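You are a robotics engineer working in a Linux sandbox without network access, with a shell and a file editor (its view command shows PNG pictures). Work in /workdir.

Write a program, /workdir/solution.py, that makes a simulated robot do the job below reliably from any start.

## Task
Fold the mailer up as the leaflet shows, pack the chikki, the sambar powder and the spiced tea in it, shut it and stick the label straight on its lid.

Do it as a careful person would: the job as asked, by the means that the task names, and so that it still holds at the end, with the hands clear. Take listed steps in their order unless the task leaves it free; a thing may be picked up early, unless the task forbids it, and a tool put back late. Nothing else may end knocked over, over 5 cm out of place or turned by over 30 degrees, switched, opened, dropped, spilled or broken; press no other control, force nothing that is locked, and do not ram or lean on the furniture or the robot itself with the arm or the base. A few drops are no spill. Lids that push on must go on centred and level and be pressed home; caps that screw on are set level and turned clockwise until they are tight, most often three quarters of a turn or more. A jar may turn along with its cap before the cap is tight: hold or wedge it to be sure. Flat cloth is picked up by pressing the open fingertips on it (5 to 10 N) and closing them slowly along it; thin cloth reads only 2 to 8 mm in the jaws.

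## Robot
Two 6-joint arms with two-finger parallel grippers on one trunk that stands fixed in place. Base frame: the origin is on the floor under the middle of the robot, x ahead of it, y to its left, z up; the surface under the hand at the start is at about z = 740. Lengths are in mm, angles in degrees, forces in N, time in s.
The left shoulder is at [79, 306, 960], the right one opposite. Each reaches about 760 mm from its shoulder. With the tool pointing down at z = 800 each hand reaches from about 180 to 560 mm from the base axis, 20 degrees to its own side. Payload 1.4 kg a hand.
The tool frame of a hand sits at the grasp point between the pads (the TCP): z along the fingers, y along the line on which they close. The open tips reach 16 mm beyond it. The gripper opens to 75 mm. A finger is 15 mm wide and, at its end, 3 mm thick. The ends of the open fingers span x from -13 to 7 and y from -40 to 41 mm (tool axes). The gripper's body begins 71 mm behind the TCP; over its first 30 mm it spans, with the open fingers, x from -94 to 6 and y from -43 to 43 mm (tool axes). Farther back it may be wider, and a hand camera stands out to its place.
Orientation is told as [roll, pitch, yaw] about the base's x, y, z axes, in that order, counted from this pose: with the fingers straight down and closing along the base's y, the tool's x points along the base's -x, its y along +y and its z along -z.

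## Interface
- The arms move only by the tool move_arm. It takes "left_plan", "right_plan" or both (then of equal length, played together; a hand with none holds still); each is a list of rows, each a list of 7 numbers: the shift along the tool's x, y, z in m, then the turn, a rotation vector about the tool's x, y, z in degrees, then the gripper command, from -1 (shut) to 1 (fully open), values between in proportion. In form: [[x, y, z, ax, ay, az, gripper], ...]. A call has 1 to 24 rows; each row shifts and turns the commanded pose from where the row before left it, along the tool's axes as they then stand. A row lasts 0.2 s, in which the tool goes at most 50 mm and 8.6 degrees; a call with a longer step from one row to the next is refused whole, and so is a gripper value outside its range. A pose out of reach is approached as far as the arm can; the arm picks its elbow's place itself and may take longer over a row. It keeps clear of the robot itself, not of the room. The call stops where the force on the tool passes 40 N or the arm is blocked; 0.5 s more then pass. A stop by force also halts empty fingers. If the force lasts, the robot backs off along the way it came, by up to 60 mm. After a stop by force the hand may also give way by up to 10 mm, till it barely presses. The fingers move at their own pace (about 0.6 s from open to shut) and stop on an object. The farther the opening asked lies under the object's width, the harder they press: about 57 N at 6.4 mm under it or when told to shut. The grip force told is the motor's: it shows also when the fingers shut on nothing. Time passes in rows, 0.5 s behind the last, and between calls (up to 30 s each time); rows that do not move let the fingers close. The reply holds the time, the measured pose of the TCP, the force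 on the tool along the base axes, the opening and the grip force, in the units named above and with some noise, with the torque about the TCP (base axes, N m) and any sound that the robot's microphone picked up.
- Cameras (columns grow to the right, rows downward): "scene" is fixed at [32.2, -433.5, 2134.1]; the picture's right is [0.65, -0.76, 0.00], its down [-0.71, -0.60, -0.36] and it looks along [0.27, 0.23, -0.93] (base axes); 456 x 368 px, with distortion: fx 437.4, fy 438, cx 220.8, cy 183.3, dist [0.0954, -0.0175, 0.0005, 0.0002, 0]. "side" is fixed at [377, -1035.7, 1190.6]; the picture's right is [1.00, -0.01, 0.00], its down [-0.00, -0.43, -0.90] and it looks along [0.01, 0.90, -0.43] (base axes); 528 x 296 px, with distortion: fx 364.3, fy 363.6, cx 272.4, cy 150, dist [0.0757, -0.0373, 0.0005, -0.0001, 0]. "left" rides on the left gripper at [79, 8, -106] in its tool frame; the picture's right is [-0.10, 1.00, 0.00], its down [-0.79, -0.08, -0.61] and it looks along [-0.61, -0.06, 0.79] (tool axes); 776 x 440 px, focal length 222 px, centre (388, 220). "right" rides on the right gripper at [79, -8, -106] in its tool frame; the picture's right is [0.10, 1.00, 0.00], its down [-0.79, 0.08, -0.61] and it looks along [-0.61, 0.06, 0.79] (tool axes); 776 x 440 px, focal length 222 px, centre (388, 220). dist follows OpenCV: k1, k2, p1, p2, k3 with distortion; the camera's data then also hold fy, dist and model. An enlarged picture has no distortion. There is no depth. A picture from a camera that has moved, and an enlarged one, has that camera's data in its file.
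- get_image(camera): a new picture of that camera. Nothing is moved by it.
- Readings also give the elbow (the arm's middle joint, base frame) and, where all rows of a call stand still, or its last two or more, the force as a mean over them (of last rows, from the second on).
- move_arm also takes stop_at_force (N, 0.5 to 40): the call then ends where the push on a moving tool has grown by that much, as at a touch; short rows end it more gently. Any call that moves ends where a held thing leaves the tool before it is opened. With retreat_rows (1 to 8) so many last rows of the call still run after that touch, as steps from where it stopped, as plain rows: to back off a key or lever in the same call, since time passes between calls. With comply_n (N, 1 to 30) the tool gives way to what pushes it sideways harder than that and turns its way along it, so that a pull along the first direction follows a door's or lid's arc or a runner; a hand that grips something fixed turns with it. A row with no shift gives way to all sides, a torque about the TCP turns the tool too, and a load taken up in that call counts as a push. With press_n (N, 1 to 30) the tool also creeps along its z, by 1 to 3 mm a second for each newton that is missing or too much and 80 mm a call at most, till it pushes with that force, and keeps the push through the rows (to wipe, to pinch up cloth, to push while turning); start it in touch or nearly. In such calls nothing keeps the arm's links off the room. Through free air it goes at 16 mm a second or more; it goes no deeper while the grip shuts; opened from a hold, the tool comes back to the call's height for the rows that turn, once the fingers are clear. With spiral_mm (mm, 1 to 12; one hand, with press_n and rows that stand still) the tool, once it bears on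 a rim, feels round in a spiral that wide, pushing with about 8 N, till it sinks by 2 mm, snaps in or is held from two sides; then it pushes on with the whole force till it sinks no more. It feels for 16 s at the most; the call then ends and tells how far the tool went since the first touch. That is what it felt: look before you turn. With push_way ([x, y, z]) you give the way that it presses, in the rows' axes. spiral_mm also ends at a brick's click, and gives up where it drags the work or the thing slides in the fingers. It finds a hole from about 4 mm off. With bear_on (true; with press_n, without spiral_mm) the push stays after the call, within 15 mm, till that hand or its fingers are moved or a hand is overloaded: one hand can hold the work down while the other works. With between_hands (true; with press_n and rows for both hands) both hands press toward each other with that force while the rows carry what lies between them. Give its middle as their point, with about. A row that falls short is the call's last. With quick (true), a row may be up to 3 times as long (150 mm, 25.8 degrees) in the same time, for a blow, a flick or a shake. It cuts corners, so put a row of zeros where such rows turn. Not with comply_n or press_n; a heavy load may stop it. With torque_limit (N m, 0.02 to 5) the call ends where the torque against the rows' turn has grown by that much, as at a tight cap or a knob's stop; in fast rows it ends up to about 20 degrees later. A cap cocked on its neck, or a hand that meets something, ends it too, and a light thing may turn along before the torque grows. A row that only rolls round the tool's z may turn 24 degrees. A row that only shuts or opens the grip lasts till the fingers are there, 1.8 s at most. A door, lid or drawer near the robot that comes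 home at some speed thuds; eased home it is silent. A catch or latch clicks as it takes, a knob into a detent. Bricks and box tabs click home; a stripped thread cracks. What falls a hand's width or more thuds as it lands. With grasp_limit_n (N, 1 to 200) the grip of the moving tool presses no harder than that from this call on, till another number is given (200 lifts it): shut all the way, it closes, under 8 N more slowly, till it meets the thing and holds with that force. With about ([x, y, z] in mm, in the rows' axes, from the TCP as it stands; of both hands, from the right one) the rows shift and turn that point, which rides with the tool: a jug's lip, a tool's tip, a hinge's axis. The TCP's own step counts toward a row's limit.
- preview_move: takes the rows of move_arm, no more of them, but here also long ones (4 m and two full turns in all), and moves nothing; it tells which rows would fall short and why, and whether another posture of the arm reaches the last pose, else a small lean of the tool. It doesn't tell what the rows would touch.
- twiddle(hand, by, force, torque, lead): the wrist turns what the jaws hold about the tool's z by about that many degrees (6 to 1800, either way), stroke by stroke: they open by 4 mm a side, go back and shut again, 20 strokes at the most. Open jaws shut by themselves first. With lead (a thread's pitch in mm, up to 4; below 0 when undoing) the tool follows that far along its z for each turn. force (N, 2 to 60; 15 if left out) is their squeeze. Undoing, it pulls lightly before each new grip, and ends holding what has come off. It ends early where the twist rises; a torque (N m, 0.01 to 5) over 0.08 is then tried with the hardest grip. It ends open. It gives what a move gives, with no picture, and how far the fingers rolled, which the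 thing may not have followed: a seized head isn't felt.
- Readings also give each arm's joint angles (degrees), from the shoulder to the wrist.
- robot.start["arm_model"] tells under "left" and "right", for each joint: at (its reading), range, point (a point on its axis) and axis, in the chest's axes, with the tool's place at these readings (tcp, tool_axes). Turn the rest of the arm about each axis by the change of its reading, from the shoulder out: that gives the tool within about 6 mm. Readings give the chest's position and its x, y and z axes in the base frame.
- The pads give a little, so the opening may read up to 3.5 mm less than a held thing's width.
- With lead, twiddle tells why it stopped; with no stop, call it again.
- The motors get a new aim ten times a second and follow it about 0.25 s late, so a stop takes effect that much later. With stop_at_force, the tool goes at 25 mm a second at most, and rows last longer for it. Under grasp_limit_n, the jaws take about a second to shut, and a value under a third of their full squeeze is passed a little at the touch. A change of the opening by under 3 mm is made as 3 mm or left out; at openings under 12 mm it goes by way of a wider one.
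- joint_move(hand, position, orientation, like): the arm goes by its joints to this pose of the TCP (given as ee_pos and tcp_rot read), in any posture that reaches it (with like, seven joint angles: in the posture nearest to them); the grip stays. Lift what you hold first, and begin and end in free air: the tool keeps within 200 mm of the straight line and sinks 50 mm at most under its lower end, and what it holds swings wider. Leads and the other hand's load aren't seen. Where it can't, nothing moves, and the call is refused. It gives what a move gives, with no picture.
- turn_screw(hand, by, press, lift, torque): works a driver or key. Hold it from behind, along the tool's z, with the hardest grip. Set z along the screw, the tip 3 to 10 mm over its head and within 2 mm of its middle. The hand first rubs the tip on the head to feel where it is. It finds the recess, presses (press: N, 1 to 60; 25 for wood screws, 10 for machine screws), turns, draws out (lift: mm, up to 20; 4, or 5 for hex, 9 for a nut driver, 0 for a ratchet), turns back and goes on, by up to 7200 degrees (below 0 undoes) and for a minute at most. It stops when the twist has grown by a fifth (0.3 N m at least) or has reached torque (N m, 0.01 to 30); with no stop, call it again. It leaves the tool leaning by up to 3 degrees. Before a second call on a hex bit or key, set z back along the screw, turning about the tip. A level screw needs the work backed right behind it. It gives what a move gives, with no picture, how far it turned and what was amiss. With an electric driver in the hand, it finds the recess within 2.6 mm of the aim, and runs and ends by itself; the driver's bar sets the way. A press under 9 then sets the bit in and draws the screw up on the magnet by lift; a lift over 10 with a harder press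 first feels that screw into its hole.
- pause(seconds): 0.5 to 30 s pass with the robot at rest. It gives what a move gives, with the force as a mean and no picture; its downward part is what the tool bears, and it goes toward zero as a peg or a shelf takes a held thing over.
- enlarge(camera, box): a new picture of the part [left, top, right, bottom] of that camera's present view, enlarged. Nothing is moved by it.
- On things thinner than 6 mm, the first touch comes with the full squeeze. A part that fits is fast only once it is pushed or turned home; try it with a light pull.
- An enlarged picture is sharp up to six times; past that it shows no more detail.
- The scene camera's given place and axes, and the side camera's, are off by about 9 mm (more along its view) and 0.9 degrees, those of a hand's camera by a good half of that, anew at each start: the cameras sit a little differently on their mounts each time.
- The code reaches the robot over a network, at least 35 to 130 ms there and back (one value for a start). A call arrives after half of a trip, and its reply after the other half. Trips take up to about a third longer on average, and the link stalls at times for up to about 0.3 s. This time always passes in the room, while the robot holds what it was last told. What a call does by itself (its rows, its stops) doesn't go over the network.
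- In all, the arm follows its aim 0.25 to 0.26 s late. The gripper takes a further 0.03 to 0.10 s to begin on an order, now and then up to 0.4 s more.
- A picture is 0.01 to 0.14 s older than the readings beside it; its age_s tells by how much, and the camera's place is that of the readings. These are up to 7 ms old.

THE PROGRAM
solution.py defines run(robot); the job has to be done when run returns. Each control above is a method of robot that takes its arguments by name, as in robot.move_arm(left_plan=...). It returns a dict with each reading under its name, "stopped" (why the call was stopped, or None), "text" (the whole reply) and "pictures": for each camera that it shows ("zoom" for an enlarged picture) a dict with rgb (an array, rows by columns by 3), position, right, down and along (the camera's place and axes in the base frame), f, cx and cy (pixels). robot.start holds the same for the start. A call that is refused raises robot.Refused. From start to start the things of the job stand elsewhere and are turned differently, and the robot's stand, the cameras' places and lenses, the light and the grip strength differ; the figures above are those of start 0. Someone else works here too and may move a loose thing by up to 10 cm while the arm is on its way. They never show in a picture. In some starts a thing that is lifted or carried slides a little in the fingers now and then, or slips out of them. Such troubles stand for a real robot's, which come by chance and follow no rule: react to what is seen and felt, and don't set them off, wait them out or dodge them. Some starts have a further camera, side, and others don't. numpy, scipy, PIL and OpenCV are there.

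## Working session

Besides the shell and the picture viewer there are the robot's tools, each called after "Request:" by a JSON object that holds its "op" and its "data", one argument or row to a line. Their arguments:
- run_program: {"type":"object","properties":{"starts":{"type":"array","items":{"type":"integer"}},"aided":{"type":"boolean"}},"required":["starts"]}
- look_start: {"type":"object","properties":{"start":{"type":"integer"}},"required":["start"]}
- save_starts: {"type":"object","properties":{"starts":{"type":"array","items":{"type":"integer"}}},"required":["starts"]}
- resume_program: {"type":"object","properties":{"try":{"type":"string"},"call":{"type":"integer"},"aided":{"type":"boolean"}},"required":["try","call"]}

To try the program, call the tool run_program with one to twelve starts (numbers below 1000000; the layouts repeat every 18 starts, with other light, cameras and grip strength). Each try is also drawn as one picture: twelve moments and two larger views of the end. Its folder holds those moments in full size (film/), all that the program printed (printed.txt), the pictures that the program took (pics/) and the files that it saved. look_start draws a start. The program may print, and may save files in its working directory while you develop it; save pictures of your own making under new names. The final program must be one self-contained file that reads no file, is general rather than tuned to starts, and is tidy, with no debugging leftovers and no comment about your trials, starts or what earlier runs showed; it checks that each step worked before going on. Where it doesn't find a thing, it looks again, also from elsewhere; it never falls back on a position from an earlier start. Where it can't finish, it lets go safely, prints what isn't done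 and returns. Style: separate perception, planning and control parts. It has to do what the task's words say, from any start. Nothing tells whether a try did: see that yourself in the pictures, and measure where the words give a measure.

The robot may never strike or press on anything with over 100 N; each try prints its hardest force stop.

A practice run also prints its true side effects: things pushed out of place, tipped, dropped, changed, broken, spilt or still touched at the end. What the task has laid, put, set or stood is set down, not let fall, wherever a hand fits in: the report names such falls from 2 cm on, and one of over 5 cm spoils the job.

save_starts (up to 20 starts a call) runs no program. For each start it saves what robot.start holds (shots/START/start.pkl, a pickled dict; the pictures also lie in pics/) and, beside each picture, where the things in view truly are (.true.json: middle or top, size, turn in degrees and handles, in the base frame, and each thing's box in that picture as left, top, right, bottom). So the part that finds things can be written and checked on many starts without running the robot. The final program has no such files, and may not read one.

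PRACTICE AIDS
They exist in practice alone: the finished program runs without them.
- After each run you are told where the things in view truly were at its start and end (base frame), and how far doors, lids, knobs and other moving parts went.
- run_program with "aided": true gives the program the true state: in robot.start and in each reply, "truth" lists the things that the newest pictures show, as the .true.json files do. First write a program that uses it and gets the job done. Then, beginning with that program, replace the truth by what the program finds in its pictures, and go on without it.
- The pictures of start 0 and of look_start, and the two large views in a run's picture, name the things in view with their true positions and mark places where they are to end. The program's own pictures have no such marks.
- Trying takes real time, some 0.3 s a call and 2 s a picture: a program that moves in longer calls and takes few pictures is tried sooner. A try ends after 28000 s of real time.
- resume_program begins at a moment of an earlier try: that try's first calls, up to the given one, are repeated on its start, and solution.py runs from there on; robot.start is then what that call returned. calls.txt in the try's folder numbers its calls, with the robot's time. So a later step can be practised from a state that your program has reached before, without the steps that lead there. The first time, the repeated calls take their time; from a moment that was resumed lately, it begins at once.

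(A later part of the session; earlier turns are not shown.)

View /workdir/runs/091_start13/film.png

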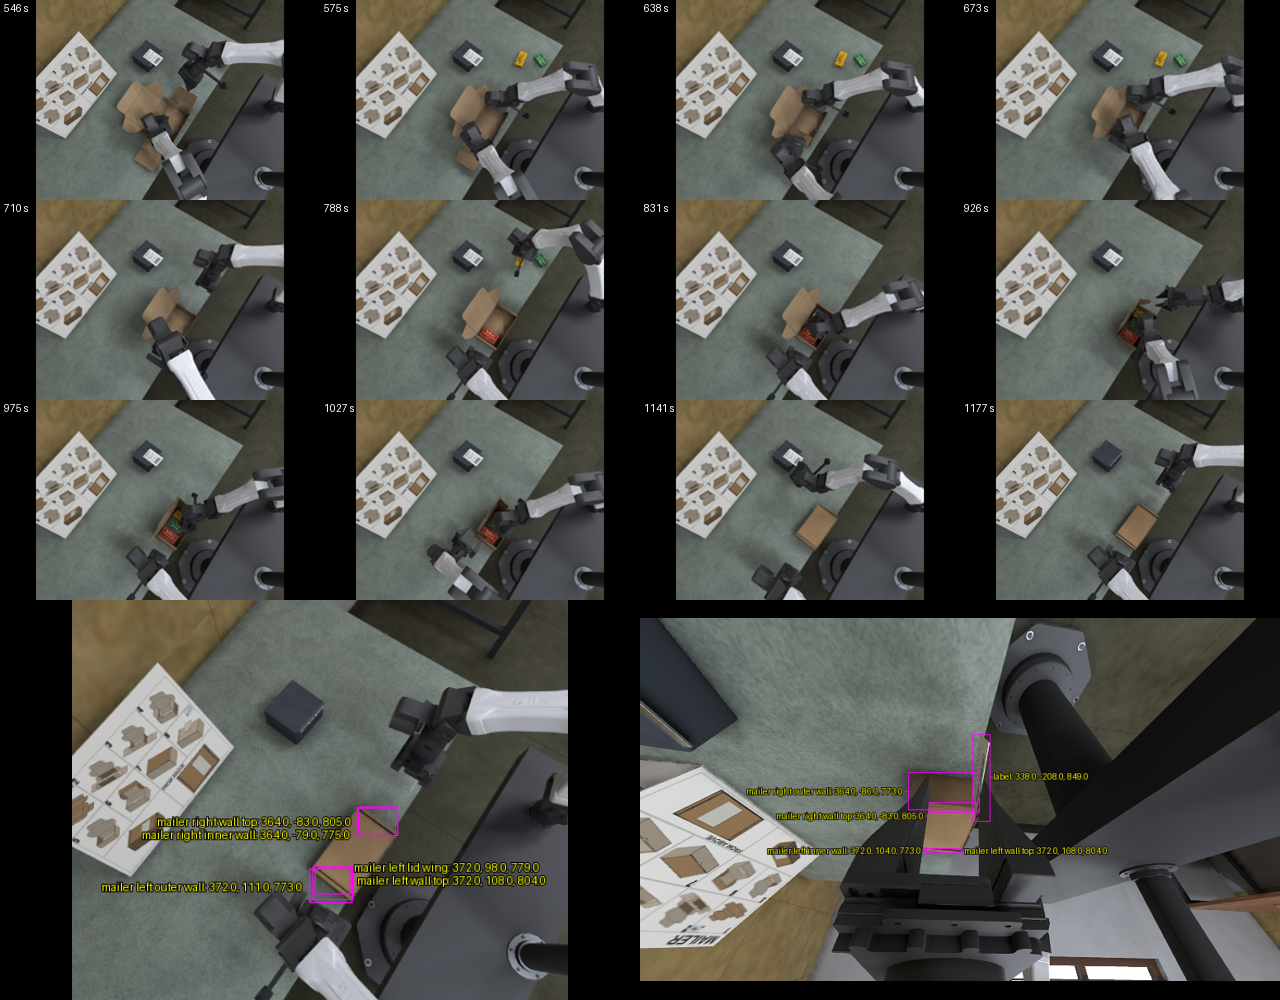

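```bash
cd /workdir && cat dev/sh.sh; dev/sh.sh 091 13 584 608 | cut -c1-330; echo; dev/sh.sh 091 13 367 414 | cut -c1-300
```

```text
#!/bin/bash
# sh.sh run start from to : log lines between call numbers
awk -v a=$3 -v b=$4 '{ if (match($0,/#[0-9]+/)) n=substr($0,RSTART+1,RLENGTH-1)+0; if (n>=a && n<=b) print }' runs/$1_start$2/log.txt | grep -v "TEXT stopped" | sed 's/the commanded pose is now.*//; s/(the readings are.*//; s/  */ /g; s/\[ /[/g; s/ \]/]/g' | cut -c1-${W:-190}
 #584 look R True q0.78/94 d [2.7 1.3 -0.3] E(372 4 -94) T(368 12 -92 t0) lid=85/91 t+=90/79 i-=96/86
 -> E(372 4 -94) T(368 12 -92 t0) front=90/89 back=91/91 lid=85/91 flap=92/88 fe+=89/90 be+=89/90 w+=92/92 o+=91/90 t+=90/79 i+=98/100 fe-=89/90 be-=89/90 w-=94/92 o-=92/90 t-=89/93 i-=96/86
== #584 t1131 cpu74 stick_label
== #584 t1131 cpu74 take_label
 choose Press L 1.30 ([10. 28. 66.],t21>136,c137) 
 choose Stick R 0.45 (-15,35,-1) 1.0other arm 0.9t0 0.4other arm 0.6lid
 park L
 #587 look R None q0.00/0 d [0. 0. 0.] E(372 4 -94) T(368 12 -92 t0) t+=90/79 i-=96/86
 label 0.77 (671 -235 -95) label T(672 -214 815 y-94 t0)
 #588 go R [206.5 260.7 89.4] e [0.2 0.5 -1.] trim [-0.1 -0.4 0.8] F [2.5 -5.7 1.9] g25.9 
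 #589 go R [213.4 280.4 75.6] e [-1. 0.3 1.9] trim [0.7 -0.6 -0.7] F [0.2 -3.1 1.2] g25.9 
 #590 go R [213.4 280.4 75.6] e [-0.6 3.3 10.3] trim [0.7 -0.6 -0.7] F [-1.9 -1. 2.8] g0.3/50 
 #591 go R [213.6 292.4 145.6] e [0.1 -0.1 -1.1] trim [0.7 -0.6 -0.7] F [1.7 -2.9 -1.1] g0.3/50 
 -> label T(674 -215 861 y-93 t41)
== #591 t1148 cpu75 lay_label Stick
 choose Press L 1.30 ([10. 28. 66.],t21>136,c137) 
 #593 look L True q0.79/144 d [-0.6 -2.2 0.5] E(373 4 -94) T(368 12 -92 t0) t+=90/79 i-=96/86
 route room -27 4
!!! #595 sticking the label on: the arm doesn't get to its aim
 park L
 park R
 #598 look L True q0.77/191 d [-1.2 -2.8 0.6] E(374 3 -94) T(368 12 -92 t0) t+=90/79 o-=81/90 i-=98/86
 #599 look R True q0.63/92 d [-1.4 -1.2 -0.] E(374 2 -94) T(368 12 -92 t0) t+=90/79 o-=81/90 i-=98/86
 recovered E(374 2 -94) T(368 12 -92 t0) front=90/89 back=92/91 lid=93/91 flap=91/88 fe+=89/90 be+=89/90 w+=92/92 o+=89/90 t+=90/79 i+=99/100 fe-=89/90 be-=89/90 w-=94/92 o-=81/90 t-=90/93 i
== #599 t1161 cpu80 stick_label
== #599 t1161 cpu80 take_label
 choose Press L 1.29 ([10. 28. 66.],t21>136,c137) 
 choose Stick R 0.45 (-15,35,-1) 0.6other arm 0.9t0 0.4other arm 1.1front
 park L
 #602 look R None q0.00/0 d [0. 0. 0.] E(374 2 -94) T(368 12 -92 t0) t+=90/79 o-=81/90 i-=98/86
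 label -0.17 (693 -214 -89) label T(613 -191 800 y-96 t73)
!!! #602 sticking the label on: the label isn't on its feeder
 park L
 park R
 #605 look L True q0.78/187 d [-0.9 -0. 0.2] E(374 1 -94) T(368 12 -92 t0) t+=90/79 o-=81/90 i-=98/86
 #606 look R True q0.79/77 d [-0.1 -0.2 -0.] E(374 0 -94) T(368 12 -92 t0) o+=82/90 t+=90/79 o-=81/90 i-=98/86
 recovered E(374 0 -94) T(368 12 -92 t0) front=90/89 back=91/91 lid=92/91 flap=91/88 fe+=89/90 be+=89/90 w+=92/92 o+=82/90 t+=90/79 i+=97/100 fe-=89/90 be-=89/90 w-=94/92 o-=81/90 t-=90/93 i
!!! #606 Failed sticking the label on
 park L
 park R
END #608 t1177 cpu83 E(374 0 -94) T(368 12 -92 t0) front=90/89 back=91/91 lid=92/91 flap=91/88 fe+=89/90 be+=89/90 w+=92/92 o+=82/90 t+=90/79 i+=97/100 fe-=89/90 be-=89/90 w-=94/92 o-=81/90 

 #367 look R True q0.62/247 d [-2.4 -1.7 -0.4] E(376 3 -90) T(372 14 -89 t0) 
 -> E(376 3 -90) T(372 14 -89 t0) front=91/89 back=90/87 lid=-29/-29 fe+=89/90 be+=89/90 w+=10/10 o+=89/90 t+=83/79 i+=99/100 fe-=89/90 be-=89/90 o-=90/90 t-=82/80 i-=98/99
== #367 t683 cpu18 pick_up sambar powder 
 carry L 0.94 (-30,0,0,25,(-54 2 90)) 2.8table 3.6robot 1.0front 1.3front
 park R
 #370 look L None q0.00/0 d [0. 0. 0.] E(376 3 -90) T(372 14 -89 t0) 
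 sharpen True (396 478 29) sambar T(379 489 751 y-151 t0)
 #371 go L [-474.8 21.4 36.9] e [1.4 -8.3 -4.4] trim [-1.1 6.6 3.5] F [0.1 0.3 1.] g75.1 back=89
 #372 go L [-474.8 21.4 8.9] e [0.3 1.7 0.8] trim [-1.3 5.8 3.1] F [0.9 -4.3 2.] g75.1 
 #373 go L [-474.8 21.4 8.9] e [-1.3 0.8 0.1] trim [-1.3 5.8 3.1] F [0.1 2.4 1.] g47.8 
 #373 grip 47.8
 #374 go L [-474.8 21.4 68.9] e [-0.8 0.4 0.4] trim [-1.3 5.8 3.1] F [-0.3 1.1 -3.7] g47.8 
 -> sambar T(378 488 811 y-151 t0) chikki T(467 -385 749 y-79 t0) spiced T(374 -440 751 y-24 t0)
== #374 t696 cpu19 set_down 
#375 STOP move_arm ['left_plan'] stopped in row 4 (left hand): the held thing left the tool; 
!!! #375 packing the sambar powder: stopped in row 4 (left hand): the held thing left the tool; 
 park L
 park R
 #378 look L True q0.72/86 d [-0.2 -2.9 0.1] E(377 3 -90) T(372 14 -89 t0) 
 #379 look R True q0.75/106 d [-0.1 0.3 0.6] E(377 3 -90) T(372 14 -89 t0) o+=81/90
 recovered E(377 3 -90) T(372 14 -89 t0) front=90/89 back=90/89 lid=-30/-28 fe+=89/90 be+=89/90 w+=8/10 o+=81/90 t+=83/79 i+=99/100 fe-=89/90 be-=89/90 o-=89/90 t-=82/80 i-=98/99
== #379 t705 cpu21 seek_carton sambar powder
 find True sambar powder (391 472 38) sambar T(374 483 751 y-141 t0)
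 -> sambar T(374 483 751 y-141 t0) chikki T(467 -385 749 y-79 t0) spiced T(374 -440 751 y-24 t0)
== #383 t714 cpu22 pick_up sambar powder 
 carry L 0.99 (-30,0,0,25,(-54 2 90)) 2.8table 4.0robot 1.1front 1.3front
 park R
 #386 look L None q0.00/0 d [0. 0. 0.] E(377 3 -90) T(372 14 -89 t0) o+=81/90
 sharpen True (390 473 39) sambar T(374 483 751 y-141 t0)
 #387 go L [-470.6 11.9 36.9] e [0.7 -1.3 -1.8] trim [-0.5 1.1 1.5] F [0.1 -3.3 1.8] g75.1 
 #388 go L [-470.6 11.9 8.9] e [-0.7 0.3 0.3] trim [-0.2 0.9 1.3] F [-0.2 -0.9 1.5] g75.1 
 #389 go L [-470.6 11.9 8.9] e [-0.4 -1.2 -1.] trim [-0.2 0.9 1.3] F [-0.6 0.8 1.2] g47.5 
 #389 grip 47.5
 #390 go L [-470.6 11.9 68.9] e [-2.1 0.3 1.1] trim [-0.2 0.9 1.3] F [1.5 -1.4 -3.5] g47.5 
 -> sambar T(374 486 813 y-140 t0) chikki T(467 -385 749 y-79 t0) spiced T(374 -440 751 y-24 t0)
== #390 t730 cpu23 set_down 
#391 STOP move_arm ['left_plan'] stopped in row 4 (left hand): the held thing left the tool; 
!!! #391 packing the sambar powder: stopped in row 4 (left hand): the held thing left the tool; 
 park L
 park R
 #394 look L True q0.72/87 d [-0.1 -1.2 0.1] E(378 3 -90) T(372 14 -89 t0) o+=81/90
 #395 look R True q0.70/154 d [0.9 1. 0.6] E(378 4 -90) T(372 14 -89 t0) o+=80/90
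 recovered E(378 4 -90) T(372 14 -89 t0) front=87/89 back=91/89 lid=-30/-28 fe+=89/90 be+=89/90 w+=8/10 o+=80/90 t+=83/79 i+=99/100 fe-=89/90 be-=89/90 o-=89/90 t-=82/80 i-=100/99
== #395 t738 cpu25 seek_carton sambar powder
 find True sambar powder (371 445 16) sambar T(356 457 751 y-162 t0)
 -> sambar T(356 457 751 y-162 t0) chikki T(467 -385 749 y-79 t0) spiced T(374 -440 751 y-24 t0)
== #399 t748 cpu26 pick_up sambar powder 
 carry L 1.06 (-30,0,0,25,(-54 2 90)) 1.9robot 2.0robot 1.1front 1.3front
 park R
 #402 look L None q0.00/0 d [0. 0. 0.] E(378 4 -90) T(372 14 -89 t0) o+=80/90
 sharpen True (373 447 17) sambar T(356 457 751 y-162 t0)
 #403 go L [-442.6 -8.3 37.] e [0.9 -3.4 -1.8] trim [-0.7 2.8 1.5] F [0.2 -0.1 1.6] g75.1 
 #404 go L [-442.6 -8.3 9.] e [0.8 0. -0.3] trim [-1.1 2.7 1.6] F [0.2 -0.9 1.3] g75.1 
 #405 go L [-442.6 -8.3 9.] e [-0.4 -0.9 -1.2] trim [-1.1 2.7 1.6] F [0.9 0.1 0.2] g47.5 
 #405 grip 47.5
 #406 go L [-442.6 -8.3 69.] e [-2. 1.9 1.] trim [-1.1 2.7 1.6] F [-0.7 2.4 -2.6] g47.5 
 -> sambar T(359 459 813 y-162 t0) chikki T(467 -385 749 y-79 t0) spiced T(374 -440 751 y-24 t0)
== #406 t763 cpu27 set_down 
 #408 look L True q0.61/241 d [0.3 -2.7 0.7] E(380 3 -90) T(372 14 -89 t0) 
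 #409 go L [-52.2 2. 86.5] e [-1.4 -3. -3.6] trim [1.1 2.4 2.9] F [0.8 1.1 1.6] g47.5 
 #410 go L [-52.2 2. 44.5] e [-1. -0.1 0.7] trim [1.9 2.5 2.4] F [-2.5 -1.3 0.6] g47.5 
 #411 go L [-52.2 2. 16.5] e [0.1 -0.1 0.5] trim [1.9 2.5 2.4] F [-0.4 -0.4 0.9] g47.5 
 #412 go L [-49.5 -7. 31.9] e [0.2 1.7 0.9] trim [1.9 2.5 2.4] F [0.7 1.9 -1.4] g53.7 
 #413 go L [-37.1 -48. 101.8] e [3. 3.4 3.2] trim [1.9 2.5 2.4] F [-0.9 0.1 -1.1] g53.5 
 -> sambar T(376 69 754 y-180 t0) chikki T(467 -385 749 y-79 t0) spiced T(374 -440 751 y-24 t0)
 #414 look L True q0.73/220 d [-0.9 1.5 -0.2] E(378 2 -91) T(372 15 -89 t0) 
 find True sambar powder (411 68 88) sambar T(376 69 754 y-180 t0)
== #414 t776 cpu28 pick_up chikki 
 carry R 0.91 (30,0,180,25,(57 2 -90)) 2.8table 3.9J6 1.0front 1.3front
 park L
```

```bash
cd /workdir && cat parts/20_kin* parts/40_room* parts/42_aims*
```

```text
# ============================================================================
# The arms' kinematics
# ============================================================================

class Linkage:
    """Closed-form kinematics of one arm, with its measures from the robot's arm model.

    The six angles are: swing, shoulder, elbow, wrist pitch, wrist yaw, roll.
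    """

    LIMITS = np.array([[-140, 140], [-88, 118], [2, 175], [-88, 88], [-88, 88], [-118, 118]], float)

    def __init__(self, model, chest):
        used = [i for i, (low, high) in enumerate(model["range"]) if high > low]
        point, axis = np.array(model["point"])[used] + chest, np.array(model["axis"])[used]
        tcp, (tool_x, _, tool_z) = np.array(model["tcp"]) + chest, np.array(model["tool_axes"])
        self.foot = vec(point[0, 0], point[0, 1], point[1, 2])
        self.offset = np.linalg.norm(point[1, :2] - point[0, :2])
        self.upper = np.linalg.norm(point[2] - point[1])
        self.fore = np.linalg.norm(point[3] - point[2])
        bend = np.arccos(unit(point[2] - point[1]) @ unit(point[3] - point[2]))
        self.crank = model["at"][used[2]] - np.degrees(bend)
        wrist = point[4] - axis[4] * ((point[4] - point[3]) @ axis[4])
        self.wrist = np.linalg.norm(wrist - point[3])
        self.tool = vec((tcp - wrist) @ tool_x, 0, (tcp - wrist) @ tool_z)

    def chain(self, q):
        """For one posture or many: the TCP's pose, and a point and the axis of each joint."""
        swing, shoulder_angle, elbow_angle, pitch, yaw, roll = q.T[..., None]
        out, side = EX * cosd(swing) + EY * sind(swing), EY * cosd(swing) - EX * sind(swing)
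        fore, pitch = shoulder_angle + elbow_angle - self.crank, shoulder_angle + elbow_angle + pitch - 90
        ahead, above = out * cosd(pitch) - EZ * sind(pitch), out * sind(pitch) + EZ * cosd(pitch)
        shoulder = self.foot + self.offset * out
        elbow = shoulder + self.upper * (out * sind(shoulder_angle) + EZ * cosd(shoulder_angle))
        knuckle = elbow + self.fore * (out * sind(fore) + EZ * cosd(fore))
        wrist = knuckle + self.wrist * ahead
        z, across = ahead * cosd(yaw) + side * sind(yaw), side * cosd(yaw) - ahead * sind(yaw)
        axes = np.stack([across * sind(roll) - above * cosd(roll), across * cosd(roll) + above * sind(roll), z], -1)
        points = np.stack([self.foot + 0 * out, shoulder, elbow, knuckle, wrist, wrist], -2)
        return pose(wrist + axes @ self.tool, axes), points, np.stack([EZ + 0 * out, side, side, side, above, z], -2)

    def forward(self, q):
        return self.chain(q)[0]

    def within_range(self, q, on):
        """The nearest posture within the joints' ranges that keeps a point of the tool in its place."""
        low, high = self.LIMITS.T + [[1.5], [-1.5]]
        place = apply(self.forward(q), on)
        for _ in range(4):
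            if ((low <= q) & (q <= high)).all():
                break
            q = q.clip(low, high)
            tcp, points, axes = self.chain(q)
            slopes = np.radians(np.cross(axes, apply(tcp, on) - points)[:3])
            q[:3] += np.linalg.solve(slopes @ slopes.T + 0.3 * np.eye(3), slopes @ (place - apply(tcp, on)))
        return q

    def solve(self, tcp):
        """For one pose or many: the joint angles, and how far the arm is from being stretched out."""
        x, y, z, place = (tcp[..., :3, column] for column in range(4))
        reach = (place - tcp[..., :3, :3] @ self.tool - self.foot).T
        swing = heading(reach)
        out = np.multiply.outer(cosd(swing), EX) + np.multiply.outer(sind(swing), EY)
        pitch = heading((dot(z, out), -z[..., 2]))
        above = (out.T * sind(pitch)).T + np.multiply.outer(cosd(pitch), EZ)
        u = np.hypot(reach[0], reach[1]) - self.offset - self.wrist * cosd(pitch)
        v = reach[2] + self.wrist * sind(pitch)
        cosine = (u * u + v * v - self.upper ** 2 - self.fore ** 2) / (2 * self.upper * self.fore)
        bend = np.degrees(np.arccos(np.clip(cosine, -1, 1)))
        shoulder = heading((v, u)) - heading((self.upper + self.fore * cosd(bend), self.fore * sind(bend)))
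        elbow = bend + self.crank
        yaw = np.degrees(np.arcsin(np.clip(z[..., 1] * cosd(swing) - z[..., 0] * sind(swing), -1, 1)))
        roll = heading((-dot(x, above), dot(y, above)))
        q = np.stack([swing, shoulder, elbow, pitch + 90 - shoulder - elbow, yaw, roll], -1)
        return q, self.upper + self.fore - np.hypot(u, v)


class Errors:
    """How an arm and its camera truly differ from their readings."""

    # joint zeros, the foot's pose, sag per metre of lever, the camera's pose on the hand, the last posture's own part
    SPREAD = np.r_[1, 1, 1, 2.5, 2.5, 3, [4] * 3, [0.7] * 3, [1.5] * 4, [6] * 3, [0.6] * 3, [0.25] * 3, [0.6] * 3]
    MOUNT, LOCAL = slice(16, 22), slice(22, 28)

    def __init__(self, linkage, mount):
        self.linkage, self.mount, self.values = linkage, mount, np.zeros(len(self.SPREAD))
        self.posture = np.zeros(6)

    def likeness(self, q):
        """How much of what was seen at the last posture holds at this one."""
        return np.exp(-((q - self.posture) ** 2).sum(-1) / (2 * 45 ** 2))

    def joint_error(self, q):
        tcp, points, axes = self.linkage.chain(q)
        lever = (tcp[..., :3, :] @ vec(-40, 0, -110, 1))[..., None, :] - points
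        torque = (lever[..., 0] * axes[..., 1] - lever[..., 1] * axes[..., 0]) / 1000
        local = np.multiply.outer(self.likeness(q), self.values[self.LOCAL])
        return self.values[:6] + np.r_[0, self.values[12:16], 0] * torque + local

    def foot_error(self):
        return pose(self.values[6:9]) @ turned(self.linkage.foot, self.values[9:12])

    def true_tcp(self, q):
        return self.foot_error() @ self.linkage.forward(q + self.joint_error(q))

    def true_mount(self):
        return pose(self.mount[:3, 3] + self.values[16:19], rot(self.values[19:22]) @ self.mount[:3, :3])

    def reading_for(self, tcp):
        """The joint readings at which the TCP truly has this pose, and their distance from a limit."""
        q, slack = self.linkage.solve(inverse(self.foot_error()) @ tcp)
        q = q - self.joint_error(q)
        limits = self.linkage.LIMITS
        return q, np.minimum(slack / 2 + 1, np.minimum(q - limits[:, 0], limits[:, 1] - q).min(-1))


def read_pose(position, angles):
    """Pose of a position and [roll, pitch, yaw] as the robot tells them."""
    return pose(position, rot(EZ * angles[2]) @ rot(EY * angles[1]) @ rot(EX * angles[0]) @ FINGERS_DOWN)


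def told_angles(tcp):
    r = tcp[:3, :3] @ FINGERS_DOWN
    return [heading((r[2, 2], r[2, 1])), heading((np.hypot(r[0, 0], r[1, 0]), -r[2, 0])), heading(r[:, 0])]



# ============================================================================
# Planning: free room and routes through it
# ============================================================================

def outline_maps():
    """For each panel, how far each point of the flat blank's plane lies outside it."""
    coarse = BLANK.map[2::4, 2::4]
    return np.array([cv2.distanceTransform(np.pad(np.uint8(coarse != index), 60, constant_values=1), cv2.DIST_L2, 5)
                     for index in range(len(NAMES))])


OUTLINE_MAPS = outline_maps()


class Block:
    """An upright box that stands on the table."""

    def __init__(self, frame, size):
        """frame: at the middle of its foot."""
        self.frame, self.size = frame, np.array(size, float)

    def distance(self, points):
        local = apply(inverse(self.frame), points) - EZ * self.size[2] / 2
        beyond = np.abs(local) - self.size / 2
        return np.linalg.norm(np.maximum(beyond, 0), axis=-1) + np.minimum(beyond.max(-1), 0)


ROBOT_BODY = [Block(pose((0, 0, 0)), (326, 830, 852)), Block(pose((0, 0, 0)), (90, 90, 2000))]


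class Room:
    """What an arm must keep clear of."""

    def __init__(self, frame, angles, blocks=(), other_arm=None, touched=()):
        self.table, self.blocks, self.other_arm = frame[2, 3], list(blocks), other_arm
        self.frames, self.touched = frame @ all_placed(angles), touched

    def distances(self, points):
        """For each obstacle, how far the points lie from it."""
        found = {"table": points[..., 2] - self.table}
        for name, frame, outside in zip(NAMES, self.frames, OUTLINE_MAPS):
            flat = apply(inverse(frame), points)
            cell = (flat[..., :2] - BLANK.CORNER + 60).clip(0, vec(*outside.shape[::-1]) - 1).astype(int)
            found[name] = np.hypot(outside[cell[..., 1], cell[..., 0]], flat[..., 2] - CARD / 2) - CARD / 2
        found["robot"] = np.minimum(*(block.distance(points) for block in ROBOT_BODY)) - 10
        found["robot"][..., -4:] = 1000
        for index, block in enumerate(self.blocks):
            found["thing", index] = block.distance(points)
        if self.other_arm is not None:
            found["other arm"] = arm_distance(points, self.other_arm) - 5
        return found

    def gap(self, balls):
        return min((distance - RADII).min() for name, distance in self.distances(balls).items()
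                   if name not in self.touched)

    def eases(self, balls, working):
        """For each obstacle, the room left as a share of what is wanted, which grows away from the fingertips.

        So many mm of the fingers' ends may meet what is to be touched.
        """
        back = np.r_[16 - HAND_BALLS[:, 2], np.full(len(RADII) - len(HAND_BALLS), 200)]
        wanted = 6 + np.minimum(0.2 * back, 16)
        return {name: ((distance - RADII + 3) / wanted)[..., back > (working if name in self.touched else 0)].min(-1)
                for name, distance in self.distances(balls).items()}


def joint_way(postures, step):
    """The way through some postures, without the first, cut into steps."""
    way = []
    for a, b in zip(postures, postures[1:]):
        count = 1 + int((np.abs(b - a) * (1.5, 1.5, 1.5, 1, 1, 0.7)).max() / step)
        way += [a + (b - a) * (i + 1) / count for i in range(count)]
    return way


def route(room, errors, start, goal, gap, load=None, wanted=22):
    """Postures that lead from one to another with room to spare, or with the most that was found; and that room."""
    def tightest(postures, floor):
        least = wanted
        way = joint_way(postures, 3.5)
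        for index in np.argsort((np.arange(len(way)) * 0.618) % 1):
            balls = arm_balls(errors, way[index], gap)
            allowed = min(max(np.linalg.norm(balls - end, axis=1).mean(), 0) * 0.25 + spare
                          for end, spare in zip(ends, spares))
            least = min(least, room_at(way[index], balls) + max(wanted - allowed, 0))
            if least <= floor:
                break
        return least

    def room_at(q, balls):
        if load is None:
            return room.gap(balls)
        return min(room.gap(balls), *(far.min() - 5 for far in room.distances(apply(errors.true_tcp(q), load)).values()))

    def raised(q, back, up):
        tcp = errors.true_tcp(q)
        posture, margin = errors.reading_for(shifted(tcp, EZ * up - tcp[:3, 2] * back))
        return posture if margin > 0 else q

    ends = [arm_balls(errors, q, gap) for q in (start, goal)]
    spares = [room_at(q, end) - 1 for q, end in zip((start, goal), ends)]
    chance, limits = np.random.default_rng(0), errors.linkage.LIMITS
    ways = [[]] + [[raised(start, a, b), raised(goal, a, b)] for a, b in
                   ((40, 0), (0, 40), (50, 50), (100, 0), (0, 110), (80, 110), (0, 200))]
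    for _ in range(150):
        early, late = (raised(q, chance.uniform(0, 110), chance.uniform(0, 120)) for q in (start, goal))
        middle = (early + late) / 2 + chance.normal(size=6) * (20, 15, 15, 25, 25, 25)
        ways.append([early, middle.clip(limits[:, 0] + 5, limits[:, 1] - 5), late])
    best, most = [], -np.inf
    for way in ways:
        least = tightest([start] + way + [goal], most)
        if least > most:
            best, most = way, least
        if most >= wanted - 3:
            break
    return best + [goal], most


# ============================================================================
# Planning: aims for a hand, and manoeuvres made of them
# ============================================================================

class Aim:
    """Where a point of the hand is to be, how the tool is turned, how far it is open and how it pushes there."""

    def __init__(self, place, rotation, gap=0.0, on=(0, 0, 16), push=(0, 0, 0)):
        self.on, self.gap, self.push = np.array(on, float), float(gap), np.array(push, float)
        self.place, self.rotation = np.array(place, float), rotation

    @property
    def tcp(self):
        return pose(self.place - self.rotation @ self.on, self.rotation)

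    def but(self, **changes):
        return Aim(**{**vars(self), **changes})

    def moved(self, shift):
        return self.but(place=self.place + shift)

    def on_point(self, on):
        """The same pose of the tool, told by another of its points."""
        return self.but(on=on, place=apply(self.tcp, on))

    def backed(self, distance):
        return self.moved(-self.rotation[:, 2] * distance)

    def pressing(self, force):
        return self.but(push=-EZ * force)

    def into(self, frame):
        """This aim, given in a frame, in the frame's parent."""
        turn = frame[:3, :3]
        return self.but(place=apply(frame, self.place), rotation=turn @ self.rotation, push=turn @ self.push)

    def toward(self, goal, part):
        start = apply(self.tcp, goal.on)
        return Aim(start + (goal.place - start) * part,
                   self.rotation @ rot(turn_of(self.rotation.T @ goal.rotation) * part),
                   self.gap + (goal.gap - self.gap) * part, goal.on, self.push + (goal.push - self.push) * part)


def stance(camera, lean=0, pitch=0):
    """The tool's rotation with its camera toward a heading, its body leaning to +x and its fingers pitched to +y."""
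    return rot(EX * pitch) @ rot(EY * lean) @ rot(EZ * (camera - 180)) @ FINGERS_DOWN


def make_stances(tilts):
    """Rotations of the tool, spread evenly over these tilts from straight down."""
    return [rot(vec(cosd(way), sind(way), 0) * tilt) @ rot(EZ * roll) @ FINGERS_DOWN for tilt in tilts
            for way in np.linspace(0, 360, 1 + int(27 * sind(tilt)), endpoint=False) for roll in range(0, 360, 20)]


STANCES = make_stances((0, 12, 24, 36, 48))


def touch(place, rotation, way=-EZ, gap=0.0):
    """The aim that puts the fingertips' foremost point along a way at a place."""
    local, balls = way @ rotation, hand_balls(gap)[:8]
    weights = np.exp(balls @ local / 1.5)
    middle = weights @ balls / weights.sum()
    return Aim(place, rotation, gap, middle + local * ((balls @ local).max() + 1.8 - middle @ local))


def pinch(name, spot, way, flip, angles, gap=0.0, out=0.0):
    """Fingers on both faces of a panel, at a spot of the flat blank and pointing along a heading there."""
    pointing = vec(cosd(way), sind(way), 0)
    aim = Aim(vec(*spot, CARD / 2) - pointing * out, tool_axes(pointing, EZ * flip), gap)
    return aim.into(placed(name, angles))


def moment(angle, length):
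    """The moment, in N mm, with which a crease of this length resists being bent to an angle."""
    return np.sign(angle) * 2.2 * length * np.radians(min(abs(angle), 0.343 * abs(angle) + 7))


def spring_back(angle):
    """The angle at which a crease comes to rest after being held at this one."""
    return 0.635 * (angle - 10.6)


def between(angles, target, parts):
    """Shapes on the way from some crease angles to a target."""
    return [{name: angles[name] + (angle - angles[name]) * part for name, angle in target.items()} for part in parts]


class Manoeuvre:
    """What one hand does, in the mailer's frame. It has variants, of which the one with most room is chosen."""

    touched, working = (), 30  # what the fingers may meet, and with how many mm of their ends
    leeway, changes = 60, [{}]  # of a hold: how far the hand draws back from it, and the shapes that it lasts through

    def __init__(self, hand, angles):
        """angles: the mailer's crease angles, which looks may keep up to date."""
        self.hand, self.side, self.angles = hand, -hand.sign, angles
        self.variant = self.table = None

    def variants(self):
        raise NotImplementedError

    def stages(self):
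        """Telling moments of the present variant: each an aim, and the crease angles that have changed by then."""
        raise NotImplementedError

    def cost(self):
        """How much of its room the present variant is worth less than the best liked."""
        return 0.0

    def tabulate(self):
        variants, costs, groups = list(self.variants()), [], {}
        for index, self.variant in enumerate(variants):
            costs.append(self.cost())
            for aim, changes in self.stages():
                groups.setdefault((4 * round(aim.gap / 4), *changes.items()), []).append((index, aim.tcp))
        groups = [(gap, {**self.angles, **dict(changes)}, *map(np.array, zip(*rows)))
                  for (gap, *changes), rows in groups.items()]
        return variants, np.array(costs), groups

    def choose(self, frame, blocks, other_arm=None):
        """Takes the best variant and tells its ease: 1 is ample, under 0.25 may brush, under 0 is out of reach."""
        self.table = variants, costs, groups = self.table or self.tabulate()
        eases, postures = np.full(len(variants), 1.3), []
        for _, _, indices, tcps in groups:
            q, margin = self.hand.errors.reading_for(frame @ tcps)
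            np.minimum.at(eases, indices, (margin - 3) / 11)
            postures.append(q)
        for (gap, angles, indices, _), q in zip(groups, postures):
            hopeful = eases[indices] > min(-0.7, eases.max() - 0.01)
            if hopeful.any():
                room = Room(frame, angles, blocks, other_arm, self.touched)
                found = room.eases(arm_balls(self.hand.errors, q[hopeful], gap), self.working)
                np.minimum.at(eases, indices[hopeful], np.min(list(found.values()), 0))
        best = (eases - costs * step(eases, 0, 0.5)).argmax()
        self.variant = variants[best]
        return eases[best]

    def sweep(self, frame):
        """The balls of the arm at each stage."""
        return np.array([self.hand.balls_at(aim.into(frame)) for aim, _ in self.stages()])

    def shapes(self):
        """The first, the middle and the last of the shapes that the mailer goes through."""
        changes = [changes for _, changes in self.stages()]
        return [changes[0], changes[len(changes) // 2], changes[-1]]


def best_of(manoeuvres, frame, blocks):
    """Of manoeuvres with the same end, the ease of the one with most room, and that one."""
    return max(((each.choose(frame, blocks) - each.cost() / 2, each) for each in manoeuvres), key=first)
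```

```bash
cd /workdir && cat dev/ck.py; cat dev/log.py; ls runs/091_start13 | head -50; grep -n "^ *59[3-6]\|^59[3-6]" runs/091_start13/calls.txt | cut -c1-400
```

```text
import sys,glob,json,pickle,os
for f in sorted(glob.glob('/workdir/parts/*.py')): exec(compile(open(f).read(),f,'exec'))
np.set_printoptions(precision=1,suppress=True,linewidth=200)
def load(f,ground=None):
    u=type('U',(pickle.Unpickler,),{'persistent_load':lambda s,i:{'robot':None,'none':None,'ground':ground}[i] if i[0]!='C' else globals()[i[1:]]})
    return u(open(f,'rb')).load()
def restore(run,n):
    c=load('/workdir/runs/%s/ck_%d.pkl'%(run,n),load('/workdir/runs/%s/ck_ground.pkl'%run)); b=c.scene.belief
    for eye,part in b.part.items(): eye.values=b.values[part[0]:part[-1]+1]
    return c


# ---------------------------------------------------------------- development logging
import pickle, time, traceback
np.set_printoptions(precision=1,suppress=True,linewidth=200)
LOGF=open('log.txt','w'); DATA=[]; TANG={}; TRUE={}; CREW=[None]; RB=[None]; FAKE=False; STOP_AFTER=None
def P(*a): print(*a,file=LOGF,flush=True)
_print=print
def print(*a,**k):
    if k: return _print(*a,**k)
    _print('!!! #%d'%RB[0].n,*a,file=LOGF,flush=True); NT[0]+=1
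    if NT[0]>MAXT: raise Halt()
GUARD=True; NT=[0]; MAXT=6; MAXCLOCK=1500
class Halt(BaseException): pass
TNAMES={'mailer front wall':'front','mailer back wall':'back','mailer lid':'lid','mailer tuck flap':'flap'}
for s_,w_ in ((1,'right'),(-1,'left')):
    TNAMES.update({f'mailer {w_} front ear':('front ear',s_),f'mailer {w_} back ear':('back ear',s_),f'mailer {w_} outer wall':('outer',s_),f'mailer {w_} wall top':('top',s_),f'mailer {w_} inner wall':('inner',s_),f'mailer {w_} lid wing':('wing',s_),f'mailer {w_} wing':('wing',s_)})
def short(k): return k if isinstance(k,str) else ''.join(str(w)[0] for w in k[0].split())+('+-'[k[1]<0] if k[0]!='thing' else str(k[1]))
def xyz(F): return '(%.0f %.0f %.0f)'%(F[0,3],F[1,3],heading(F[:,0]))
class Count:
    def __init__(s,robot): s.r,s.n,s.start,s.Refused,s.clock=robot,0,robot.start,robot.Refused,0; s.upd(robot.start)
    def upd(s,r):
        s.clock=r.get('clock',s.clock)
        for t in r.get('truth',[]):
            TRUE[t['name']]=t
            if t['name'] in TNAMES and 'now' in t: TANG[TNAMES[t['name']]]=t['now']
    def __getattr__(s,k):
        def f(**a):
            if s.clock>MAXCLOCK: raise Halt()
            s.n+=1; r=getattr(s.r,k)(**a); s.upd(r)
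            if r.get('stopped'): P('#%d'%s.n,'STOP',k,[x for x in a if 'plan' in x],r['stopped'][:150])
            for l in r.get('text','').split('\n'):
                if 'heard' in l or 'now the measured' in l: P('#%d'%s.n,'TEXT',l[:150])
            return r
        return f
def shape(names=None):
    c=CREW[0]; t=TRUE.get('mailer'); o='E'+xyz(c.frame)+(' T(%.0f %.0f %.0f t%s)'%(*t['centre'][:2],t['yaw'],t['tilt']) if t else '')
    return o+' '+' '.join('%s=%d/%d'%(short(k),round(v),round(TANG.get(k,0))) for k,v in c.angles.items() if (k in names if names is not None else abs(v)>2.5 or abs(TANG.get(k,0))>2.5) or abs(v-TANG.get(k,v))>7)
def thing(n):
    t=TRUE.get(n); return '%s T(%.0f %.0f %.0f y%.0f t%s)'%(n[:6],*t['centre'],t['yaw'],t.get('tilt')) if t else ''
def brief(v):
    if isinstance(v,tuple): return '('+','.join(map(brief,v))+')'
    if isinstance(v,np.ndarray) and v.shape==(3,3): return 't%d>%d,c%d'%(round(np.degrees(np.arccos(np.clip(-v[2,2],-1,1)))),round(heading(-v[:,2])),round(heading(v[:,0])))
    if isinstance(v,np.ndarray) and v.shape==(4,4): return xyz(v)
    return str(v)
def limits(m,F,blocks,other):
    o=[]
    for a,ch in m.stages():
        q,mar=m.hand.errors.reading_for(a.into(F).tcp); d=Room(F,{**m.angles,**ch},blocks,other,m.touched).eases(arm_balls(m.hand.errors,q,a.gap),m.working); lim=Linkage.LIMITS
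        j=np.minimum(q-lim[:,0],lim[:,1]-q); d['J%d'%(j.argmin()+1) if j.min()<=mar+0.01 else 'reach']=(mar-3)/11; n=min(d,key=d.get); o.append('%.1f%s'%(d[n],short(n)))
    return ' '.join(o)
def wrap_(owner,name,after=None,before=None):
    f=getattr(owner,name) if owner else globals()[name]
    def g(*a,**k):
        if before: before(*a,**k)
        r=f(*a,**k)
        if after: after(r,*a,**k)
        return r
    setattr(owner,name,g) if owner else globals().__setitem__(name,g)
def arg(x): return x.name[0].upper() if isinstance(x,Hand) else short(x) if isinstance(x,(str,tuple)) and len(x) and isinstance(x[0],str) else type(x).__name__ if isinstance(x,Manoeuvre) else ''
for n_ in 'survey calibrate seek_carton pick_up set_down shove drag start_panel fold_front fold_back fold_ear raise_side roll_side seat_side fold_on_lid roll_wing shut_lid take_label lay_label smooth_label stick_label'.split():
    wrap_(None,n_,before=lambda c,*a,n=n_,**k:P('== #%d t%.0f cpu%.0f'%(RB[0].n,RB[0].clock,time.process_time()),n,*[arg(x) for x in a]),
          after=lambda r,c,*a,n=n_,**k:P('   ->',*([thing('label')] if 'label' in n else [thing(x) for x in CARTONS] if n in('pick_up','set_down','seek_carton') else [shape()])))
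wrap_(None,'survey',after=lambda r,c:P('   things',*['%s%s %s'%(n[:6],xyz(b.frame),thing(n)) for n,b in c.scene.cartons.items()],'feeder',xyz(c.scene.feeder),thing('label feeder'),'edge',xyz(c.scene.ground.edge),'leaflet',c.scene.leaflet and xyz(c.scene.leaflet.frame)))
wrap_(None,'choose_place',after=lambda r,st,*a:remoteness(r,a[0])>1 and P('   place',xyz(r),*['%s%s %.2f'%(type(m).__name__[:6],m.hand.name[0].upper(),e) for x in st for e,m in [best_of(x,r,a[3])] if e<0.6]))
wrap_(None,'plan_shove',after=lambda r,h,F,*a:P('   plan_shove',r and (xyz(F@r[0].move),[(n.spot[:2],brief(n.variant)) for n in r])))
wrap_(None,'best_of',after=lambda r,ms,F,bl:isinstance(r[1],Carry) and P('   carry',r[1].hand.name[0].upper(),'%.2f'%r[0],brief(r[1].variant),limits(r[1],F,bl,None)))
wrap_(None,'route',after=lambda r,*a,**k:r[1]<12 and P('   route room %.0f'%r[1],len(r[0])))
wrap_(Crew,'choose',after=lambda r,c,m,o=None:P('   choose',type(m).__name__,m.hand.name[0].upper(),'%.2f'%r,brief(m.variant),limits(m,c.frame,c.scene.blocks(),o) if r<0.6 else ''))
wrap_(Crew,'recover',after=lambda r,c:P('   recovered',shape()))
wrap_(Crew,'park',before=lambda c,h,*a:P('   park',h.name[0].upper()))
wrap_(Crew,'__init__',after=lambda r,c,*a:CREW.__setitem__(0,c))
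wrap_(Crew,'grip',after=lambda r,c,h,*a,**k:P('   #%d grip %.1f'%(RB[0].n,h.gap)))
def went(r,c,h,*aims,**k):
    e=c.miss(h,aims[-1]); F=h.force@c.frame[:3,:3]
    P('     #%d go %s'%(RB[0].n,h.name[0].upper()),aims[-1].place,'e',e,'trim',h.trim,'F',F,'g%.1f'%h.gap+('/%.0f'%c.motion.reply[h.name+'_grip_force'] if h.gap<25 and h.aim.gap<h.gap else ''),' '.join('%s=%d'%(short(k),round(v)) for k,v in TANG.items() if abs(v-LAST.get(k,0))>1.5)); LAST.update({k:v for k,v in TANG.items() if abs(v-LAST.get(k,0))>1.5})
LAST={}
wrap_(Crew,'go',after=went)
def before_fit(s,shot,guesses=()):
    DATA.append(dict(n=RB[0].n,cam=shot.hand.name,values=s.belief.values.copy(),cov=np.float32(s.belief.covariance),postures=[h.errors.posture for h in s.hands],q=[h.q for h in s.hands],gaps=[h.gap for h in s.hands],palettes={h.name:v for h,v in s.palettes.items()},guesses=list(guesses),ang=dict(TANG),truth=dict(TRUE)))
    s.was=apply(inverse(s.frame)@shot.hand.tcp,(0,0,16))
def after_fit(r,s,shot,guesses=()):
    P('    #%d look %s %s q%.2f/%d'%(RB[0].n,shot.hand.name[0].upper(),r,s.quality,s.points),'d',apply(inverse(s.frame)@shot.hand.tcp,(0,0,16))-s.was,shape(guesses[0] if guesses else ()))
    sk=Fit(s.belief,shot.view,shot.hand.errors,shot.camera).sketch(); im=np.clip(shot.view.rgb,0,255).astype(np.uint8).copy()
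    for p,q in zip(sk.pixels,sk.matches()): cv2.circle(im,(int(p[0]*4),int(p[1]*4)),4,(0,255,0) if q>.4 else (255,0,0),-1,shift=2)
    cv2.putText(im,'%d %s %.2f'%(RB[0].n,shot.hand.name,s.quality),(5,430),0,0.6,(255,255,0),2); cv2.imwrite('look_%04d_%s.jpg'%(RB[0].n,shot.hand.name[0]),im[...,::-1])
wrap_(Scene,'fit',after=after_fit,before=before_fit)
wrap_(Scene,'find_carton',after=lambda r,s,sg,n,*a,**k:P('    find',r,n,xyz(s.cartons[n].frame) if r else '',thing(n)))
wrap_(Scene,'sharpen_carton',after=lambda r,s,n:P('    sharpen',r,xyz(s.cartons[n].frame),thing(n)))
wrap_(Scene,'find_label',after=lambda r,s,*a:P('    label %.2f'%r[1],xyz(r[0]),thing('label')))
class Pk(pickle.Pickler):
    def persistent_id(s,o):
        if isinstance(o,type) and globals().get(o.__name__) is o and o.__module__==Crew.__module__: return 'C'+o.__name__
        if o is RB[0]: return 'robot'
        if isinstance(o,Shot) or (isinstance(o,dict) and 'left_ee_pos' in o): return 'none'
        if isinstance(o,tuple) and len(o)==3 and isinstance(o[0],list) and isinstance(o[1],np.ndarray) and isinstance(o[2],list): return 'none'
        if isinstance(o,Ground) and not s.whole: return 'ground'
def dump(o,f,whole=False):
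    with open(f,'wb') as h: p=Pk(h); p.whole=whole; p.dump(o)
def load(f,ground=None):
    u=type('U',(pickle.Unpickler,),{'persistent_load':lambda s,i:{'robot':RB[0],'none':None,'ground':ground}[i] if i[0]!='C' else globals()[i[1:]]})
    return u(open(f,'rb')).load()
def restore(run,n):
    c=load('/workdir/runs/%s/ck_%d.pkl'%(run,n),load('/workdir/runs/%s/ck_ground.pkl'%run)); b=c.scene.belief
    for eye,part in b.part.items(): eye.values=b.values[part[0]:part[-1]+1]
    if not hasattr(c,'doubts'): c.doubts=c.scene.doubts={}
    CREW[0]=c; RB[0].n=n; c.motion.reply=RB[0].start; return c
def checkpoint(c,*a,**k):
    import os
    if GUARD and TRUE and max(abs(c.angles[k]-TANG.get(k,c.angles[k])) for k in ('front','back','lid',('outer',1),('outer',-1)))>28: P('GUARD',shape()); raise Halt()
    if c.scene.surveyed:
        if not os.path.exists('ck_ground.pkl'): dump(c.scene.ground,'ck_ground.pkl',True)
        dump(c,'ck_%d.pkl'%RB[0].n)
for n_ in 'move_carton shove drag start_panel fold_front fold_back fold_ear raise_side roll_side seat_side raise_lid fold_wing fold_flap roll_wing shut_lid stick_label'.split(): wrap_(None,n_,before=checkpoint)
_run=run; RESUME=None; TWEAK=lambda robot:None
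def run(robot):
    RB[0]=Count(robot); TWEAK(robot); pickle.dump({k:v for k,v in robot.start.items()},open('start.pkl','wb'))
    if STOP_AFTER:
        for k in list(STEPS)[STOP_AFTER:]: del STEPS[k]
    try:
        if RESUME: RESUME[2](restore(*RESUME[:2]))
        else: _run(RB[0])
    except Halt: P('HALT')
    except Exception: P('CRASH',traceback.format_exc()[-1200:])
    P('END #%d t%.0f cpu%.0f'%(RB[0].n,RB[0].clock,time.process_time()),shape(),thing('label'),*[thing(x) for x in CARTONS])
    pickle.dump(DATA,open('data.pkl','wb'))
calls.txt
ck_279.pkl
ck_308.pkl
ck_329.pkl
ck_356.pkl
ck_367.pkl
ck_379.pkl
ck_383.pkl
ck_395.pkl
ck_399.pkl
ck_414.pkl
ck_429.pkl
ck_447.pkl
ck_464.pkl
ck_483.pkl
ck_503.pkl
ck_523.pkl
ck_543.pkl
ck_561.pkl
ck_584.pkl
ck_599.pkl
ck_ground.pkl
data.pkl
film
film.png
log.txt
look_0282_l.jpg
look_0288_r.jpg
look_0308_r.jpg
look_0311_r.jpg
look_0317_l.jpg
look_0329_l.jpg
look_0332_r.jpg
look_0338_l.jpg
look_0356_l.jpg
look_0359_r.jpg
look_0367_r.jpg
look_0370_l.jpg
look_0378_l.jpg
look_0379_r.jpg
look_0386_l.jpg
look_0394_l.jpg
look_0395_r.jpg
look_0402_l.jpg
look_0408_l.jpg
look_0414_l.jpg
look_0417_r.jpg
look_0423_r.jpg
look_0429_r.jpg
look_0431_r.jpg
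593:593 1150.2 s get_image
594:594 1154.8 s move_arm
595:595 1157.4 s move_arm
596:596 1160.7 s move_arm
```

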